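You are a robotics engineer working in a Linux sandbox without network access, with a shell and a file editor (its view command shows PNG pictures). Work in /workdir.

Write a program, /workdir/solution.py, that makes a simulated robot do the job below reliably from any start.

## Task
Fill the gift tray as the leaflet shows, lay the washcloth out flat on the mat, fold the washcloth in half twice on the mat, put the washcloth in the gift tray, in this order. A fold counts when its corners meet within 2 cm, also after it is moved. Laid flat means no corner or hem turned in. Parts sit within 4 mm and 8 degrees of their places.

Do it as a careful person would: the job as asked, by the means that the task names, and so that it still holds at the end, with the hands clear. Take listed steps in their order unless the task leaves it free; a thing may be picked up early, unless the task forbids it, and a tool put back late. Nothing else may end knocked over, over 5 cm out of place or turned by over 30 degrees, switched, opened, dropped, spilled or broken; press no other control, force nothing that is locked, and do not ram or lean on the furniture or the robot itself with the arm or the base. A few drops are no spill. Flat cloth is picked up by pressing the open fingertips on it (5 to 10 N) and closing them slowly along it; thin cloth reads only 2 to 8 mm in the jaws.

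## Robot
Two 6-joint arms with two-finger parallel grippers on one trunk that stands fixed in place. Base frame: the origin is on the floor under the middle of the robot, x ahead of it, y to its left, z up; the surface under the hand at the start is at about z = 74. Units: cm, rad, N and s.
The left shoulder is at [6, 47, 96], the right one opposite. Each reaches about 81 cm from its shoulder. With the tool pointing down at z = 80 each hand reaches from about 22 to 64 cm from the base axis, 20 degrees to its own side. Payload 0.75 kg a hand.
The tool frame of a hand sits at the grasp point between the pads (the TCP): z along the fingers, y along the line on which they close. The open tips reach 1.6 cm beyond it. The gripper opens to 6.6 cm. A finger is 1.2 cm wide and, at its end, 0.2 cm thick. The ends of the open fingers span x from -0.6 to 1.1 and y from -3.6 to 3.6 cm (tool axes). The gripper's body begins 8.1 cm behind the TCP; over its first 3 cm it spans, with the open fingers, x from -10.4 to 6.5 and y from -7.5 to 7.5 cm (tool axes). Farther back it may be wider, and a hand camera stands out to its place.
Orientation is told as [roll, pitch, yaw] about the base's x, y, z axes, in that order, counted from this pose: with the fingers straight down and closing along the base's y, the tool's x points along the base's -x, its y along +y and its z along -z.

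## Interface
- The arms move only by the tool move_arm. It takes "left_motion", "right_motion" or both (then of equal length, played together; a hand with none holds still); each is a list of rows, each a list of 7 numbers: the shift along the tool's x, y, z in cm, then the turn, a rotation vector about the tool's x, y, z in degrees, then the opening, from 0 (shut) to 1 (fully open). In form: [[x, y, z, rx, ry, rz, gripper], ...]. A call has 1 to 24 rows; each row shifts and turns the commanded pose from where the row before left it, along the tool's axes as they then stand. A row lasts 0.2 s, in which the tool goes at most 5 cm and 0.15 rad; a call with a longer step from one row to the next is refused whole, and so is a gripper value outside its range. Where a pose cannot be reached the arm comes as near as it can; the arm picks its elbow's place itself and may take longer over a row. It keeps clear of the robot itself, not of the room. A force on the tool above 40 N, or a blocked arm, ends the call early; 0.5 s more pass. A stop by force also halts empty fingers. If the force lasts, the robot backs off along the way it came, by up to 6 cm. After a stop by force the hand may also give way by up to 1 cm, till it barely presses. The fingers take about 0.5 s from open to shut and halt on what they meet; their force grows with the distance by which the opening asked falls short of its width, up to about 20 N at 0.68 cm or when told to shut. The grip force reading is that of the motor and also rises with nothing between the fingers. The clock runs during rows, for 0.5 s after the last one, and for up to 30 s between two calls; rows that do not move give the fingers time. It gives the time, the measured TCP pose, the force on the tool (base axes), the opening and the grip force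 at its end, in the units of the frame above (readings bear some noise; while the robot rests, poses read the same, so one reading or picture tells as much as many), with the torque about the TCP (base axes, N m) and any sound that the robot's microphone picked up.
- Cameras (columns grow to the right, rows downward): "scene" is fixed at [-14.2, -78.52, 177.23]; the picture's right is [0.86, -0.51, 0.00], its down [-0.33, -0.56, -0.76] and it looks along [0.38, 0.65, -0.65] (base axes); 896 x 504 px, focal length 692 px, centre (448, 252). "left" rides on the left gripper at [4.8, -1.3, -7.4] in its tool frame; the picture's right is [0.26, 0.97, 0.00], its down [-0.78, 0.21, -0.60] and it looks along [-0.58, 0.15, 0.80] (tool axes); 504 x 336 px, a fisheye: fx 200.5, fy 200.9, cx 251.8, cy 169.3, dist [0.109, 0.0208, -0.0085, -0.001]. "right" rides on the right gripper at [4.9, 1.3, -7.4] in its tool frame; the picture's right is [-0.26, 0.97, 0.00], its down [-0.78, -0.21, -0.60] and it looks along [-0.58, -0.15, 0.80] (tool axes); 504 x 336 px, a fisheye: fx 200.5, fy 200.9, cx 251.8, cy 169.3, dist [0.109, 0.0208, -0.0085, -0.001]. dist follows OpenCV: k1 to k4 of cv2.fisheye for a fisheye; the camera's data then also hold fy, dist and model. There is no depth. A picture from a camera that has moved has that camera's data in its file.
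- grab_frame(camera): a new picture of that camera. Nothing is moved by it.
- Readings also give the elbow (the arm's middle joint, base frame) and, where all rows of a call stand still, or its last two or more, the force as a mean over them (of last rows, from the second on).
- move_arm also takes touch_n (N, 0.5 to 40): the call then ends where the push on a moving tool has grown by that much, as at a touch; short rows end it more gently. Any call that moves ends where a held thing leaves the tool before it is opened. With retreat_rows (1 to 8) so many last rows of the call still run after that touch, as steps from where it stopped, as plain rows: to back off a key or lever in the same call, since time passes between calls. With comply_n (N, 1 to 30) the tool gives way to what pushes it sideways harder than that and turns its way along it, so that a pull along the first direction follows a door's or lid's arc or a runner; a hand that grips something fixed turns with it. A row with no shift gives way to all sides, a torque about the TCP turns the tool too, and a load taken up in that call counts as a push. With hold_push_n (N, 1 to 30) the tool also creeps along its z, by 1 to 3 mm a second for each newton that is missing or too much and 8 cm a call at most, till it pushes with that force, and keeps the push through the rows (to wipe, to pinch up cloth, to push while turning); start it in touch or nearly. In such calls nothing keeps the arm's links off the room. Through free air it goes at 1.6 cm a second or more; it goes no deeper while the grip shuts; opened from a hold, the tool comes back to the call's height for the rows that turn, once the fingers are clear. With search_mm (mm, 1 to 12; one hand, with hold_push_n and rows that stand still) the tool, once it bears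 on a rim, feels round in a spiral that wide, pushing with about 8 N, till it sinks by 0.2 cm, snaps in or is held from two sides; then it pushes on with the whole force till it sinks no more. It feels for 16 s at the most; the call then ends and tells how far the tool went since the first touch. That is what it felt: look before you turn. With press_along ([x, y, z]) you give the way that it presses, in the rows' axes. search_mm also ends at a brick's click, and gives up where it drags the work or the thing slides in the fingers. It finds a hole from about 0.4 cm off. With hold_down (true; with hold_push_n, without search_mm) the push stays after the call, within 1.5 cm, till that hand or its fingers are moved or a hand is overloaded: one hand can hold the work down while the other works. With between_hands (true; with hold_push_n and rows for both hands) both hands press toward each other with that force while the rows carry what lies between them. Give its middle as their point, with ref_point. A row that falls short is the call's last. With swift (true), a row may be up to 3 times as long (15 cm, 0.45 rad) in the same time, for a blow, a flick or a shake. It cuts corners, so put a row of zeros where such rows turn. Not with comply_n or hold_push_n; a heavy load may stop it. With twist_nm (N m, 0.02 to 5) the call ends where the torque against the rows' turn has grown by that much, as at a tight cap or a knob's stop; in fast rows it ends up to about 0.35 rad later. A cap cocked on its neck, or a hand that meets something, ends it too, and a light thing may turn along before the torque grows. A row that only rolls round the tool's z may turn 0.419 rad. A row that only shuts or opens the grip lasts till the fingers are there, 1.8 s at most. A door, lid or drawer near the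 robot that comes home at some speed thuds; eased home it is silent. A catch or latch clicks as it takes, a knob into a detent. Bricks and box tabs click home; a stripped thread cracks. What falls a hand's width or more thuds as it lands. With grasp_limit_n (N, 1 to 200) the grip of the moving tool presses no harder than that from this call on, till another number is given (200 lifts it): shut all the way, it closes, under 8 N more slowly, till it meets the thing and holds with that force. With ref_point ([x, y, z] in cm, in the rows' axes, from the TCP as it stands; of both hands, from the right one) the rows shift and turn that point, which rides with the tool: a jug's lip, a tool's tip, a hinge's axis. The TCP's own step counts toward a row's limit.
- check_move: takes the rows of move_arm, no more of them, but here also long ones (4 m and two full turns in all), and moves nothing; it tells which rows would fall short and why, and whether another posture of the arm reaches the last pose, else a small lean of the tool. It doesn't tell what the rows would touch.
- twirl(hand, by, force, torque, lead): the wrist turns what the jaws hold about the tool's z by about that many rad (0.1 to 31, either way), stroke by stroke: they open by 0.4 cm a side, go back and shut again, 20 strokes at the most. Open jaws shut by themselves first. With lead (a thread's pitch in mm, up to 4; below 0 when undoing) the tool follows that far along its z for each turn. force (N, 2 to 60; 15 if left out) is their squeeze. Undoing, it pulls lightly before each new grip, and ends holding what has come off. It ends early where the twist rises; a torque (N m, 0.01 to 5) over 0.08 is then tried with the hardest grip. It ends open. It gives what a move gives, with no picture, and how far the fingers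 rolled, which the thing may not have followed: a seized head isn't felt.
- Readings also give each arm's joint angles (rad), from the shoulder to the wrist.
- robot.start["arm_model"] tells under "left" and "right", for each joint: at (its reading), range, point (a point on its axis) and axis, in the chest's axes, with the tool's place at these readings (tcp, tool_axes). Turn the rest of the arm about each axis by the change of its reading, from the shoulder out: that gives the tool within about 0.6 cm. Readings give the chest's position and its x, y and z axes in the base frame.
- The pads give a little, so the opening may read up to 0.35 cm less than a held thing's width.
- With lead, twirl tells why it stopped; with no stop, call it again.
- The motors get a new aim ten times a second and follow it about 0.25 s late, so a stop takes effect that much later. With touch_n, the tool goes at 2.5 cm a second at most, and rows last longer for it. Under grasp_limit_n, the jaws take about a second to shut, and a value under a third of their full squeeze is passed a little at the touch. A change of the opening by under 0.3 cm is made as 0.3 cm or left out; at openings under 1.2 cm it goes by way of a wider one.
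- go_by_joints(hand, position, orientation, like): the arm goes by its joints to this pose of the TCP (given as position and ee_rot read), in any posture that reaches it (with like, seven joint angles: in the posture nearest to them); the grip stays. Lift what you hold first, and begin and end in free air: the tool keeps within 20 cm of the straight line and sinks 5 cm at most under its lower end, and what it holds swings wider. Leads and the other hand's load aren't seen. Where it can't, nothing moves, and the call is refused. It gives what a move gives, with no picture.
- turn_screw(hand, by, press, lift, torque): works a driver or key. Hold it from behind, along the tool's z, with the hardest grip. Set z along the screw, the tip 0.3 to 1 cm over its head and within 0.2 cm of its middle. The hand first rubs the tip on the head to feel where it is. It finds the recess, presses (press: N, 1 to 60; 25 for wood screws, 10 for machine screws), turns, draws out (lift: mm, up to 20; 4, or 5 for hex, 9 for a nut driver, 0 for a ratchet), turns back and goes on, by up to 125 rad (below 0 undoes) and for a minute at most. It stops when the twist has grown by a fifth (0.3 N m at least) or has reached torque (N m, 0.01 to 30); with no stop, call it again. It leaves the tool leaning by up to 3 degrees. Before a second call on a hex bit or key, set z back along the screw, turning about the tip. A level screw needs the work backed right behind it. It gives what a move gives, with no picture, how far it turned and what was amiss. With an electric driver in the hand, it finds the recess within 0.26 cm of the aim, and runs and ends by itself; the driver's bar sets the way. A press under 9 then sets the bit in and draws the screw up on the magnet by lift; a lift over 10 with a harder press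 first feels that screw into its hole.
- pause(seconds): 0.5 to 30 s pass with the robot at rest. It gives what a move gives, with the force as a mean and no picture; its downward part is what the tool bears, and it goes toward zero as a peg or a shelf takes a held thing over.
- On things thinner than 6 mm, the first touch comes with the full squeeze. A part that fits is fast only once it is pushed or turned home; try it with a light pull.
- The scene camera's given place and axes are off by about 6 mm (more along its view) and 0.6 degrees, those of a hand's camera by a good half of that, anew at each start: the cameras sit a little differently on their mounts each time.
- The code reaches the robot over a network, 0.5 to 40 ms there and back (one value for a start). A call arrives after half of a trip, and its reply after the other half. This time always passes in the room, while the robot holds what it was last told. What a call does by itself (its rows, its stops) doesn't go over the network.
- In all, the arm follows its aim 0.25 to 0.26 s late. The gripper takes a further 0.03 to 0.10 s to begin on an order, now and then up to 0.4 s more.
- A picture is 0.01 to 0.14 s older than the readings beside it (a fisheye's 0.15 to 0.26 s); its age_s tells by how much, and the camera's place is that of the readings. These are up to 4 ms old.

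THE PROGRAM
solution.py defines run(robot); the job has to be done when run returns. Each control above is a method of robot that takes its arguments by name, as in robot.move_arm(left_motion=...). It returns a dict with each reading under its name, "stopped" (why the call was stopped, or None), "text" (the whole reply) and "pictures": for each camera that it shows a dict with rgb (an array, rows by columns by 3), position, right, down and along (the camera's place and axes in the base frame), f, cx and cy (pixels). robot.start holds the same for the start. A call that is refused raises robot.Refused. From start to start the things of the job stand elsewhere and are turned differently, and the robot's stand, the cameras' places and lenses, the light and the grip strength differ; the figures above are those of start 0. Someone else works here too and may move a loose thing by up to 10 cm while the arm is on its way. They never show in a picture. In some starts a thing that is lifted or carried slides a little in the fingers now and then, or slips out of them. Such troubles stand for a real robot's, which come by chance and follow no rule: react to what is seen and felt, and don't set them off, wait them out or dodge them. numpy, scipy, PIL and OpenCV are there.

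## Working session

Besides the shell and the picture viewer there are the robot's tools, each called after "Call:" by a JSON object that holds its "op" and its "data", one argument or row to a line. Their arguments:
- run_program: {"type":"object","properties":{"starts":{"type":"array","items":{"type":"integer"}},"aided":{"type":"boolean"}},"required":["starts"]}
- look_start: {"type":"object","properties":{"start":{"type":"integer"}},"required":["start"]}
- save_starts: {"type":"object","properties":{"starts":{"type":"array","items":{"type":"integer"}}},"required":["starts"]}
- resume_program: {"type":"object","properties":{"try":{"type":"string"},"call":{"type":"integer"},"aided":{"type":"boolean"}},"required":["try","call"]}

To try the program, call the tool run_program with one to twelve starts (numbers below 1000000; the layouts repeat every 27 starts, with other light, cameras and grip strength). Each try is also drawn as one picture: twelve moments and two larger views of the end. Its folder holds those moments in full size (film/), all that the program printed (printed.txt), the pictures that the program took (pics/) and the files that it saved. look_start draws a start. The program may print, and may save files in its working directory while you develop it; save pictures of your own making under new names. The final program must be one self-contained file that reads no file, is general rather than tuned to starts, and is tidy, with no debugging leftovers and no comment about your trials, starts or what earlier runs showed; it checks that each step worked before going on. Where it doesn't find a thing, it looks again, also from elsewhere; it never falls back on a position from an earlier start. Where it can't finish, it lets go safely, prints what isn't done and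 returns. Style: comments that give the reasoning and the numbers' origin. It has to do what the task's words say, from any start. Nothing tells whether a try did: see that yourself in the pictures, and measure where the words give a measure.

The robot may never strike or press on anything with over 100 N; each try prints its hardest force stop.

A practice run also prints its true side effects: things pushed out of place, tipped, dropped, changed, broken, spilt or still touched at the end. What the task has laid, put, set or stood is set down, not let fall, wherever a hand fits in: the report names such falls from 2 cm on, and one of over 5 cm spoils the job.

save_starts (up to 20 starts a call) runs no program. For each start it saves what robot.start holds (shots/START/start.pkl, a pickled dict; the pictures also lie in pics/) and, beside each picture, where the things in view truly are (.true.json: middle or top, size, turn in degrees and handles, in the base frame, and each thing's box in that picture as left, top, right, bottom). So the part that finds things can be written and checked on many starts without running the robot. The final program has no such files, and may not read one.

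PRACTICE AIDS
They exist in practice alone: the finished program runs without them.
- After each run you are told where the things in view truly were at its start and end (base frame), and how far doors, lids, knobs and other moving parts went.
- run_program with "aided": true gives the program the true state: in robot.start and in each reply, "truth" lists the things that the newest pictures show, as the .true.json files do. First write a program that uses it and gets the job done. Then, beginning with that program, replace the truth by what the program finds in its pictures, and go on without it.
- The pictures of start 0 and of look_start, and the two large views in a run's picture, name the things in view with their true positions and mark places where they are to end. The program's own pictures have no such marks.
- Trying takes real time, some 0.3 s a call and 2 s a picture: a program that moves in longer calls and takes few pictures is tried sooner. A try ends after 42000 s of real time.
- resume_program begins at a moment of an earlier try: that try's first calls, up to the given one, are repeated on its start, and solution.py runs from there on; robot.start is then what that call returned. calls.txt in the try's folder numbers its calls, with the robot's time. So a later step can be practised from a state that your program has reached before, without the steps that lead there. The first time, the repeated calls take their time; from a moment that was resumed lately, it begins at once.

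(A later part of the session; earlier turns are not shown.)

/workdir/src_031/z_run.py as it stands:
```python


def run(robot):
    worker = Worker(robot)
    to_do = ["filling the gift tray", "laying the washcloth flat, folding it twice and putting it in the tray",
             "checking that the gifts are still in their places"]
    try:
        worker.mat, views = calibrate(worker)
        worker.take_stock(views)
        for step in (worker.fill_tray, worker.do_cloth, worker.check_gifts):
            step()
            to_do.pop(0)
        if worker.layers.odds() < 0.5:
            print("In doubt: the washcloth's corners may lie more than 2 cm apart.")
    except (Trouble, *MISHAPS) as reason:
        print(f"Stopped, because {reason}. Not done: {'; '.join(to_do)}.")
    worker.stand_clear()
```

View /workdir/dev/v.png

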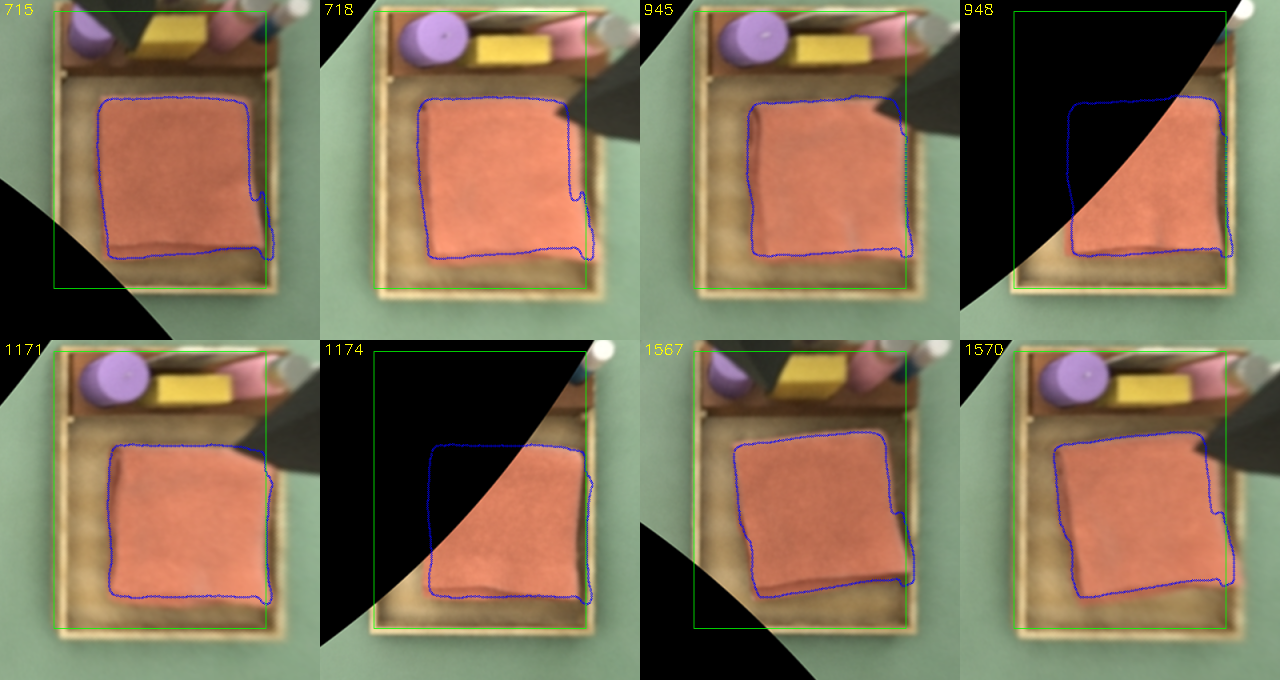

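```bash
cd /workdir; ls; wc -l src/*.py; cat src/i_fold.py
```

```text
dev
pics
runs
shots
solution.py
src
src_024
src_029
src_031
src_032
start0
    12 src/_head.py
   443 src/a_core.py
   347 src/b_view.py
    97 src/c_shapes.py
   202 src/d_things.py
   546 src/e_bench.py
   329 src/f_tray.py
   109 src/g_outline.py
   118 src/h_layers.py
   345 src/h_spread.py
   299 src/i_fold.py
   191 src/j_job.py
    15 src/z_run.py
  3053 total


# ---------------------------------------------------------------------------
# Folding the cloth
# ---------------------------------------------------------------------------

# A scoop has one fingertip on the mat, so far outside a hem, and the other one on the cloth.
SCOOP_GAP = 1.17
# For the near hem and for the strip's end: the opening before the scoop, its distance from
# the corner, and how far beyond the fingertips the edge comes to lie when it is let go.
HEM_OPENING, HEM_INSET, HEM_UNROLL = 3.4, 2.5, 2.0
END_OPENING, END_INSET, END_UNROLL = 4.6, 7.2, 3.4
# How far outside the packet's open corners the camera goes. After the carry the top layer
# arches where it was gripped, and hides them from inside.
PACKET_VIEWS = {ON_MAT: (-11, -20, 8, 17), IN_TRAY: (8, 17)}
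# How sure it has to be that the corners meet, by the robot's clock (s): no surer than the tries
# that there is still time for are likely to make it. A try takes 330 s; none begins after the last time.
PATIENCE = (900, 1200, 1520, 1750, 2050), (0.77, 0.72, 0.62, 0.0, 0.0)


class Folder(Spreader):
    """Both hands make the first fold, which leaves a strip across the mat, open toward
    the robot. One hand makes the second: it lays the strip's near end on its far one."""

    def __init__(self, robot):
        super().__init__(robot)
        self.cloth_at, self.held, self.misses = None, [], 0
        self.chance = np.random.default_rng(0)
        self.layers, self.open_corners = None, []

    def spread(self):
        """Returns the corners of the cloth, once it lies flat on the mat."""
        best, stalled = 0.0, 0
        for lays in range(30):
            outline = self.find_cloth()
            corners = outline.box()[0]
            # A tucked hem takes 1.1 cm or more off a side. If sides stay a little short, the cloth is so.
            if self.lies_flat(outline, min(0.9 + 0.05 * lays, 1.3)) and self.on_mat(corners) and self.ready_to_fold(corners):
                return corners
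            best, stalled = (outline.area, 0) if outline.area > best + 30 else (best, stalled + 1)
            try:
                # A fold that four lays have not opened runs through the pinched tips.
                self.lay_again(outline, outline.tips(), stalled > 3 and best < 0.88 * CLOTH_SIDE ** 2)
                self.misses = 0
                if stalled > 3:
                    best, stalled = 0.0, 0
            except MISHAPS as reason:
                self.report(reason)
                self.put_down()
        raise Trouble("the washcloth could not be laid out flat")

    def folding_arm(self):
        """The hand that makes the second fold, from its own side."""
        return self.nearest(self.mat[:3, 3])

    # ---- scooping up a hem

    @staticmethod
    def scooping(arm, point, inward, tilt, yaw=None):
        """A pose whose jaws close along a direction, with the fingers tilted that way."""
        if yaw is None:
            yaw = arm.azimuth(point) + wrap(bearing(inward) + 90 - arm.azimuth(point), 180)
        return arm.leaning(arm.hand(point, yaw, tilt, bearing(inward), TIPS), TIPS)

    @staticmethod
    def lowered(M, opening, height):
        """A pose moved up or down till the lower fingertip is at a height."""
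        return raised(M, height - apply(M, [[x, side * opening / 2, TIP] for x in (-0.1, 0.9) for side in (1, -1)])[:, 2].min())

    def bearing_down(self, arm, M, opening):
        """A pose lowered till the lower fingertip presses on the mat with about 10 N. Against
        a table the arm gives 1 cm to 22 N at 45 cm from its shoulder, and to 10 N at 58 cm."""
        depth = np.clip(0.45 * (norm((M[:3, 3] - arm.shoulder)[:2]) / 45) ** 3, 0.35, 0.9)
        return self.lowered(M, opening, MAT_TOP - depth)

    def scoop(self, targets, inward, opening, layers):
        """Presses one fingertip on the cloth and the other on the mat outside its hem, and
        shuts them. Returns where the hands came down."""
        for height, speed in ((3.0, 15), (2.0, 5)):
            self.go({arm: [raised(M, height)] for arm, M in targets.items()}, speed)
        self.go({arm: [self.bearing_down(arm, M, opening)] for arm, M in targets.items()}, 4, free=False)
        places = {arm: tips_of(arm.tool) for arm in targets}
        self.stage("pressed")
        self.grip(list(targets), 0)
        self.go({arm: [arm.leaning(shifted(M, inward + 4.5 * UP), TIPS)] for arm, M in targets.items()}, 8)
        self.stage("lifted")
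        if min(arm.width for arm in targets) < (layers - 0.5) * CLOTH_LAYER:
            raise Lost("a hand missed the washcloth's hem")
        return places

    # ---- the first fold

    def hem_corners(self, points):
        """Corners at the ends of a hem that faces the robot, for the left and the right hand."""
        aside = unit(level(points[0] - points[1]))
        return {arm: Corner(None, self.ground(point), np.cross(UP, aside), arm.side * aside)
                for arm, point in zip(self.arms, points)}

    def near_corners(self, corners):
        return self.hem_corners([corners[np.argmax(corners @ (-1, arm.side, 0))] for arm in self.arms])

    def hem_scoops(self, corners):
        return {arm: self.scooping(arm, corner.at(SCOOP_GAP - HEM_OPENING / 2, -HEM_INSET, 0), -corner.first, 5)
                for arm, corner in corners.items()}

    def ready_to_fold(self, corners):
        scoops = self.hem_scoops(self.near_corners(corners))
        return not self.hands_meet(scoops) and all(arm.can(shifted(M, -0.4 * AHEAD - UP)) for arm, M in scoops.items())

    def over_hem(self, corners, span, back, height):
        """Poses for bringing the held hem down on the one that lies, counted from where the hands
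        let go. The cloth gives back a fifth of the skew, and a skewed fold also slides sideways."""
        arm = self.folding_arm()
        tops = self.hem_corners([corner.at(1.25 * SKEW[int(side is not arm)], 0, 0) - 0.7 * corners[arm].second
                                 for side, corner in corners.items()])
        middle = sum(corner.at(-HEM_UNROLL, 0, 0) for corner in tops.values()) / 2
        return {side: [self.scooping(side, middle + corner.axes @ (-back, span / 2, height), -corner.first, 0)]
                for side, corner in tops.items()}

    def fold_once(self, corners):
        """Takes the near hem, lets the cloth hang, lays half of it down again away from the robot,
        and brings the held hem back onto the other one, which now lies nearest."""
        corners = self.near_corners(corners)
        self.go({arm: [self.scooping(arm, corner.at(-1, -HEM_INSET, 12), -corner.first, 0)] for arm, corner in corners.items()},
                openings={arm: HEM_OPENING for arm in self.arms})
        for arm, corner in corners.items():
            corner.follow(self.look(arm))
        self.hem_stage("hem", corners)
        span = norm(corners[self.left].point - corners[self.right].point) - 2 * HEM_INSET - 0.2
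        self.scoop(self.hem_scoops(corners), AHEAD, HEM_OPENING, 1)
        # The strip is to lie near the folding hand, but clear of the plate, and so far
        # inside the mat that the hanging hem does not catch on the mat's edge.
        x, y = self.mat[:2, 3]
        hem = np.array([max(28.4, x - 16.2), np.clip(6.5 * self.folding_arm().side, y - 2, y + 2), MAT_TOP])
        # The lower hem lands 3.7 cm nearer than it would if it were drawn taut.
        length = CLOTH_SIDE + SCOOP_GAP - HEM_OPENING
        holds = {arm: (arm.side * span / 2 * heading(90), -90 * arm.side) for arm in self.arms}
        paths = self.lay_paths(holds, hem + (length + 3.7) * AHEAD, AHEAD, length, 7)
        self.cloth_at, self.held = hem + CLOTH_SIDE / 4 * AHEAD, []
        self.go({arm: path[:1] for arm, path in paths.items()}, 14)
        self.pause(2)   # the cloth is slow to come to hang straight
        self.go({arm: [path[1], self.carrying(arm, hem + holds[arm][0] + (length - 7.8, 0, 11), holds[arm][1])]
                 for arm, path in paths.items()}, 14)
        corners = self.hem_corners([hem + side * CLOTH_SIDE / 2 * heading(90) for side in (1, -1)])
        # A first look from far back tells how near the hands may come without dragging the lower hem.
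        for back, height, needed in ((11, 11, False), (6.2, 9, True)):
            self.go(self.over_hem(corners, span, back, height), 9)
            for arm, corner in corners.items():
                view = self.look(arm)
                if needed or corner.edge(view) is not None:
                    corner.follow(view)
                    # The hem's upper edge lies 0.3 cm above the mat, and is seen at a slant.
                    corner.point = corner.point + 0.3 * level(view.eye - corner.point) / (view.eye - corner.point)[2]
            self.hem_stage("hlook", corners)
            corners = self.hem_corners([corner.point for corner in corners.values()])
        self.go(self.over_hem(corners, span, 1.4, 5.4), 9)
        self.go(self.over_hem(corners, span, 0, 1.6), 5)
        self.release(self.arms, corners[self.left].first, 3.5)
        self.hem_stage("hreleased")

    def hem_stage(self, *a, **k):
        pass

    # ---- seeing how the corners lie

    def eyeing(self, arm, eye, corner):
        """A pose with the camera at a place and a corner in free view, or None. Corners
        float by up to 3.5 cm, and the hand stays above that."""
        around = np.array([corner.at(*offset) for offset in itertools.product((-3.5, 1), (-3.5, 1), (0, 3))])
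        lens, found = arm.mount()[:3, 3], []
        leans = itertools.product((15, 30, 45), (bearing(corner.point - eye), arm.azimuth(eye)))
        for (tilt, lean), yaw in itertools.product([(0, 0), *leans], range(0, 360, 20)):
            M = arm.hand(eye, yaw, tilt, lean, lens)
            if apply(M, HAND_CORNERS)[:, 2].min() > corner.point[2] + 4.5:
                view = arm.view.moved_to(M)
                if view.at(view.clear, around).min() > 0.99:
                    # The lens is sharpest in the middle, and turning the wrist takes time.
                    turn = norm(rotvec(M[:3, :3].T @ arm.tool[:3, :3]))
                    found.append((norm(view.project(corner.point) - view.centre) / 100 + tilt / 60 + turn / 2, len(found), M))
        return next((M for _, _, M in sorted(found) if arm.can(M) and arm.roll(M) < EASY_ROLL
                     and self.clear_of_things(raised(M, -1), FULL_OPEN)), None)

    def glance(self, arms, corner, offset):
        """A picture of a corner from an offset, by the first hand that can take it, or None.
        The eye comes nearer, and then looks more steeply, where the reach or the tray is in its way."""
        edges = [corner.at(*point, 0.3) for point in ((0, 0), (-2.5, 0), (0, -2.5))]
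        for slant, arm, scale in itertools.product(((1, 1), (1, 0.5), (0.5, 1), (0.5, 0.5)), arms, (1, 0.7)):
            eye = corner.at(*scale * np.r_[slant, 1] * offset)
            M = self.eyeing(arm, eye, corner) if not any(offset[:2]) or self.in_sight(eye, edges).all() else None
            if M is not None:
                with contextlib.suppress(Lost):
                    self.travel(arm, M, FULL_OPEN)
                    return self.look(arm)
        return None

    def inspect(self, corner, offsets):
        """Looks at a corner from above and then from low down, for the guesses to be fitted to."""
        arms = sorted(self.arms, key=lambda arm: -arm.side * corner.point[1])
        view = self.glance(arms, corner, (0, 0, 18))
        if view is None:
            raise Lost("the washcloth's corners are out of sight")
        sights = [corner.follow(view)]
        views = [self.glance(arms, corner, (*offset, 14)) for offset in offsets]
        self.layers.sights[corner.stage] = sights + list(filter(None, map(corner.sight, filter(None, views))))

    def measure(self, stages, way, out, length):
        """Finds the folded cloth, checks its size and notes its open corners, which are
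        to face `out`, and along `way` or, at the strip's near end, against it."""
        outline = self.find_cloth()
        corners = outline.box()[0]
        sides = corners - np.roll(corners, 1, axis=0)
        R = spin(np.average([wrap(bearing(side) - bearing(way), 90) for side in sides], weights=norm(sides)))
        way, out = R @ way, R @ out
        self.open_corners = []
        for stage in stages:
            first = -way if stage == NEAR_END else way
            self.open_corners.append(Corner(stage, self.ground(corners[np.argmax(corners @ (first + out))]), first, out))
        size = np.ptp(outline.points @ np.c_[way, out], axis=0)
        say("size", size, round(outline.area), bearing(way).round())
        # The corners' spread of up to 2 cm adds to a side, and the bulge of a fold takes 1 cm off.
        if np.abs(size - (length + 0.7, CLOTH_SIDE / 2 + 0.7)).max() > 2.3 or outline.area < 0.88 * length * CLOTH_SIDE / 2:
            raise Lost("the washcloth is not folded in half")
        return outline

    def judge(self, strictness):
        self.layers.sift()
        odds = self.layers.odds()
        say("odds", odds)
        if odds < strictness * np.interp(self.time, *PATIENCE):
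            raise Lost(f"the washcloth's corners are only {odds:.0%} likely to meet")

    def check_strip(self, strictness):
        self.layers = Layers(self.chance)
        self.measure((FAR_END, NEAR_END), -self.folding_arm().side * heading(90), -AHEAD, CLOTH_SIDE)
        for corner in self.open_corners:
            self.inspect(corner, ((0, -16), (0, 14)))
        self.judge(strictness)

    def check_packet(self, strictness, stage, way, out, base=None):
        """Seen from inside, the top corner stands out most; from outside, the bottom one.
        `base` is the place of the lower pair of corners, if that is known."""
        outline = self.measure((stage,), way, out, CLOTH_SIDE / 2)
        if not (self.in_tray(outline.points) if stage == IN_TRAY else self.on_mat(outline.points)):
            raise Lost("the washcloth does not lie in its place")
        corner, = self.open_corners
        # Where the tray hides the corners, the verdict rests on what was seen before the carry.
        with contextlib.suppress(*[Lost] * (stage == IN_TRAY)):
            self.inspect(corner, [(offset, offset) for offset in PACKET_VIEWS[stage]])
        if base is not None:
            self.layers.base = ((base - corner.point) @ corner.axes)[:2]
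        self.judge(strictness)

    # ---- the second fold

    def fold_again(self):
        """Scoops up both layers at the strip's near end, with the outer finger on the mat, and
        lays them on the far end. All is measured from the middle between a corner's layers."""
        arm, (far, near) = self.folding_arm(), self.open_corners
        other, way, out = self.other(arm), far.first, far.second
        self.rise(arm)
        ready, watching = self.scooping(arm, near.at(-2, -2, 12), way, 0), other.viewing(far.point, 30, -other.side * 60, 12, 5)
        self.go({arm: [ready], other: [watching]}, openings={arm: END_OPENING, other: FULL_OPEN})
        start = self.layers.middle(near, self.look(arm))
        self.stage("before", start=start, d=way, h=-out)
        # At a tilt of 11 degrees the inner fingertip stands 0.9 cm high, as the two layers do.
        grip = start + (END_OPENING / 2 - SCOOP_GAP) * way - END_INSET * out
        grip = self.scoop({arm: self.scooping(arm, grip, way, 11)}, way, END_OPENING, 2)[arm]
        # The pinch has drawn the strip along by about 2 cm.
        far.point = far.at(-2, 0, 0)
        goal = self.layers.middle(far, self.look(other))
        self.stage("goal", goal=goal)
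        self.make_way(other, pose(goal))
        # The corners keep their distance from the grip, less 0.25 cm that the pinch gathers. Those that
        # curl off the strip's line spring back to it, and a thick bunch in the jaws unrolls less far.
        # The factors are fitted to measured landings.
        curl = np.clip((goal - start) @ out, -0.8, 0.8)
        unroll = END_UNROLL - 0.8 * curl - 0.65 * (arm.width > 3.5 * CLOTH_LAYER)
        end = goal - unroll * way + ((grip - start) @ out + 0.25 - 1.1 * curl) * out
        # The arc stays inside the circle that the taut half would sweep, so nothing is dragged.
        arc = [self.scooping(arm, end - back * way + height * UP, -way, 0)
               for back, height in ((16.8, 7.5), (11.3, 10), (4.8, 9), (1.4, 5.7), (0, 2.6))]
        self.go({arm: arc[:-1]}, 9)
        self.go({arm: arc[-1:]}, 5)
        self.stage("down")
        self.cloth_at, self.open_corners = far.at(-7.5, -7.5, 0), [far]
        self.release([arm], way, 3.5)
        self.stage("released")
        return way, out, goal + 0.1 * out   # the fold pushes the lower half out by 1 mm

    def unfold(self):
        """Lays the folded cloth out anew, by its top layer at the open corners."""
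        corners, self.open_corners, self.held = self.open_corners, [], []
        outline = self.find_cloth()
        tips = [tip for tip in outline.tips() if any(norm(tip.point - corner.point) < 5 for corner in corners)]
        if tips and outline.area < 0.65 * CLOTH_SIDE ** 2:
            self.lay_again(outline, tips, layers=4 // len(corners))

    def stage(self, *a, **k):
        pass
```

```bash
cd /workdir; cat src/j_job.py src/z_run.py
```

```text
# ---------------------------------------------------------------------------
# Putting the folded cloth into the tray, and the job as a whole
# ---------------------------------------------------------------------------

# The packet is gripped at one open edge, so far inside its open corners along and across that
# edge. Laid down again, its middle trails so far behind the fingertips, and since it hung
# from off its middle, it has turned by so many degrees.
PACKET_GRIP, PACKET_MIDDLE, PACKET_TURN = np.array([-3.8, -2.25]), np.array([2.5, 4.9]), 3
# The fingertips' way along that edge's direction, their height and their tilt. They rise over
# the packet, so that it is not dragged, and come down trailing it, so that nothing turns under.
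PACKET_LIFT = ((-1, 3.2, 25), (-3.8, 6.3, 20), (-10, 11, 10), (-10.5, 16, 5))
PACKET_LAY = ((-12.7, 16.5, 5), (-10.9, 11.5, 10), (-3.8, 6.3, 20), (-1, 3.2, 25), (0, 1.5, 25))
# The opening and the tilt, step by step, as the jaws close on it. They open the same way back.
PACKET_JAWS = ((FULL_OPEN, 12), (4.4, 17), (2.3, 26))
PACKET_HANG = 17.5   # from the grip to the farthest corner
PACKET_WIDTH = 4.4 * CLOTH_LAYER   # the least that the jaws read on four layers with a little slack


class Worker(Folder):

    def packet_path(self, point, out, yaw, steps):
        return [self.scooping(self.right, point + along * out + height * UP, -out, tilt, yaw) for along, height, tilt in steps]

    def aloft(self, M):
        """A pose raised till the hanging packet clears the gifts."""
        return self.right.leaning(raised(M, self.top(self.things[TRAY]) + PACKET_HANG - tips_of(M)[2]), TIPS)

    def roll_on(self, path):
        """The right wrist's widest roll on a path; None if it is out of reach or passes the roll's end."""
        rolls = [self.right.solve(M)[5] for M in path] if self.right.can(*path) else None
        return np.abs(rolls).max() if rolls and np.ptp(rolls) < 2 else None

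    def work_jaws(self, steps):
        """Takes the right hand through some poses, each with an opening. As the cloth
        buckles between the jaws, the robot may take it for lost and stop."""
        for M, opening in steps:
            any(self.move_both({self.right: [M]}, 4, {self.right: opening}, free=False) for _ in range(2))

    def tray_lay(self, way, out, yaw):
        """The cost of laying the packet into the tray with its open edges facing two ways, the
        hand's path and its steps for letting go; or None. Where the wall is in the hand's
        way, the packet goes a little off the middle."""
        arm, tray = self.right, self.things[TRAY].pose
        for shy in (0, 0.4, 0.8, 1.2, 1.6):
            point = apply(tray, CLOTH_PLACE) + (PACKET_MIDDLE - (0, shy)) @ (way, out)
            path = self.packet_path(point, out, yaw, PACKET_LAY)
            steps = [(self.lowered(self.scooping(arm, point, -out, tilt, yaw), opening, point[2] + 0.2), opening)
                     for opening, tilt in PACKET_JAWS[::-1]]
            roll = self.roll_on([self.aloft(path[0])] + path + [M for M, _ in steps])
            if roll is not None and all(self.clear_of_things(M, opening) for M, opening in [(M, 1.5) for M in path] + steps):
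                # The open corner is best seen if it points away from the insert and to where the hand can go.
                eye = apply(tray, CLOTH_PLACE) + 17 * (way + out)
                awkward = max(0.0, 22 - eye[0], norm((eye - arm.shoulder)[:2]) - 52) / 5 + 2 * (way @ tray[:3, 1] > 0.5)
                return roll / 4 + awkward + 2 * shy, path, steps, way, out
        return None

    def tray_lays(self, corner, yaw):
        """For a grip with some yaw, the lays in which the gripped edge ends at one of the three free walls."""
        change = yaw_of(self.things[TRAY].pose) - PACKET_TURN * np.linalg.det(corner.axes) - bearing(corner.second)
        lays = [self.tray_lay(spin(turn) @ corner.first, spin(turn) @ corner.second, yaw + turn)
                for turn in change + np.array([0, 180, -90])]
        return list(filter(None, lays))

    def packet_yaw(self, corner):
        """The right hand's yaw for taking the packet to the tray, and a pose for looking at it first."""
        arm, out, plans = self.right, corner.second, []
        for yaw in bearing(out) + np.array([90, -90]):
            path = self.packet_path(corner.at(*PACKET_GRIP - 0.6, 0), out, yaw, ((0, -1, 12), (0, -1, 26)) + PACKET_LIFT)
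            above = arm.viewing(corner.at(-1, -1, 0), 21, yaw, 0, 5)
            roll = None if above is None else self.roll_on([above, *path, self.aloft(path[-1])])
            if roll is not None:
                plans += [(cost + roll / 4 + 5 * (roll > 2.85), yaw, above) for cost, *_ in self.tray_lays(corner, yaw)]
        if not plans:
            raise Lost("the washcloth cannot be carried to the tray")
        return min(plans, key=lambda plan: plan[0])[1:]

    def take_packet(self, corner):
        """Scoops up all four layers; returns the hand's yaw. The jaws close by steps while the hand
        tilts, so that the outer finger stays on the mat and the inner one does not ruck the top layer."""
        arm, out = self.right, corner.second
        for last in (False, False, True):
            yaw, above = self.packet_yaw(corner)
            self.travel(arm, above, FULL_OPEN)
            point = self.layers.middle(corner, self.look(arm)) + PACKET_GRIP @ (corner.first, out)
            self.stage("cbefore", arm)
            self.go({arm: self.packet_path(point, out, yaw, ((0, 7, 12), (0, 3.6, 12)))}, 15)
            self.go({arm: self.packet_path(point, out, yaw, ((0, 2.6, 12),))}, 5)
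            self.work_jaws([(self.bearing_down(arm, self.scooping(arm, point, -out, tilt, yaw), opening), opening)
                            for opening, tilt in PACKET_JAWS])
            self.grip(arm, 0)
            self.stage("cshut", arm)
            # If the lowest layer was missed, the cloth springs back when it is let go.
            if arm.width > (3.5 * CLOTH_LAYER if last else PACKET_WIDTH):
                self.go({arm: self.packet_path(point, out, yaw, PACKET_LIFT)}, 12)
                self.stage("chang", arm)
                return yaw
            self.release([arm], opening=FULL_OPEN)
        raise Lost("the pinch did not take all four layers")

    def tray_stayed(self, view):
        """Whether bare ground begins within 1.2 cm of each wall that shows past the hanging cloth."""
        ground, clear = view.mask("table") | view.mask("mat"), view.clear & ~view.mask("cloth")
        corners = apply(self.things[TRAY].pose, rectangle(0, 0, *TRAY.size[:2], TRAY_RIM))
        for start, end in zip(corners, np.roll(corners, -1, axis=0)):
            outer, inner = (np.linspace(start, end, 20)[2:-2] + side * np.cross(unit(end - start), UP) for side in (1.2, -1.2))
            shown = (np.minimum(view.at(clear, outer), view.at(clear, inner)) > 0.99) & self.in_sight(view.eye, outer)
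            right = view.at(ground, outer) - view.at(ground, inner) > 0.5
            say("wall", shown.sum(), right[shown].sum())
            if shown.sum() > 5 and right[shown].mean() < 0.3:
                return False
        return True

    def over_tray(self, corner, yaw):
        """Brings the hanging packet over the gifts to where it is to come down; returns that lay."""
        arm, lays = self.right, self.tray_lays(corner, yaw)
        if not lays:
            raise Lost("the tray is out of reach")
        _, path, *rest = min(lays, key=lambda lay: lay[0])
        self.go({arm: [self.aloft(arm.tool), self.aloft(path[0])]}, 15)
        return path, *rest

    def put_in_tray(self):
        """Returns the directions that the packet's open edges face in the tray."""
        arm, (corner,), tray = self.right, self.open_corners, self.things[TRAY]
        yaw = self.take_packet(corner)
        path, steps, way, out = self.over_tray(corner, yaw)
        if not self.tray_stayed(self.look(arm)):
            self.find(tray)
            path, steps, way, out = self.over_tray(corner, yaw)
        self.go({arm: path}, 10)
        self.stage("claid", arm)
        self.cloth_at = apply(tray.pose, CLOTH_PLACE)
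        # The outer finger draws the layers flat again, as it gathered them.
        self.work_jaws(steps)
        self.release([arm], 0.5 * out, FULL_OPEN)
        self.stage("cdone", arm)
        # The cloth may have drawn the tray along.
        self.spot(tray, self.views_of(arm, tray.middle, 30), self.around(tray.middle))
        self.cloth_at = apply(tray.pose, CLOTH_PLACE)
        return way, out

    def do_cloth(self):
        """Cloth does not fold the same way twice. So it is unfolded and done again till its corners
        are likely to meet in the tray, and the later it gets, the less is asked."""
        self.cloth_at, self.cloth_points = self.cloth_points.mean(0), np.zeros((0, 3))
        for _ in range(20):
            if self.time > PATIENCE[0][-1]:
                break
            try:
                if self.open_corners:
                    self.unfold()
                self.fold_once(self.spread())
                # The packet on the mat tells most. The other two looks are for gross faults.
                self.check_strip(0.25)
                self.check_packet(1.0, ON_MAT, *self.fold_again())
                return self.check_packet(0.7, IN_TRAY, *self.put_in_tray())
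            except MISHAPS as reason:
                self.report(reason)
                with contextlib.suppress(*MISHAPS):
                    self.put_down()
        raise Trouble("the washcloth could not be folded and put into the tray")

    def check_gifts(self):
        """Puts back any gift that the cloth or a hand has since knocked out of its pocket."""
        insert, doubtful = self.things[INSERT], GIFTS
        for distance in (24, 19):
            views = self.views_of(self.right, insert.middle, distance) if doubtful else []
            if any(self.refit(insert, view) for view in views):
                doubtful = [shape for shape in doubtful if not self.seated(shape, views)]
        for shape in doubtful:
            gift, seat = self.things[shape], insert.pose @ SEATS[shape]
            self.find(gift, fallen=True)
            if norm((gift.pose - seat)[:3, 3]) > 1.2 or lean_of(gift.pose) > 20:
                self.persist(gift, lambda: self.pack(shape))

    def stand_clear(self):
        """Sets down whatever the hands still hold, opens them, and takes them away."""
        for arm in self.arms:
            for thing in self.load(arm):
                if thing.carrier is arm:
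                    with contextlib.suppress(Trouble, *MISHAPS):
                        self.set_down(arm, thing, thing.origin)
        if self.cloth_at is not None:
            with contextlib.suppress(Trouble, *MISHAPS):
                self.put_down()
        for arm in self.arms:
            with contextlib.suppress(Trouble):
                self.rise(arm)
                self.travel(arm, self.parking(arm), FULL_OPEN)


def run(robot):
    worker = Worker(robot)
    to_do = {"finding the things": worker.take_stock, "filling the gift tray": worker.fill_tray,
             "laying the washcloth flat, folding it twice and putting it in the tray": worker.do_cloth,
             "checking that the gifts are still in their places": worker.check_gifts}
    try:
        for name, step in list(to_do.items()):
            step()
            del to_do[name]
        print(f"Done. By the pictures, the washcloth's corners are {worker.layers.odds():.0%} likely to meet within 2 cm.")
    except Exception as reason:   # whatever has gone wrong, the hands must still let go safely
        print(f"Stopped, because {reason}. Not done: {'; '.join(to_do)}.")
    worker.stand_clear()
```

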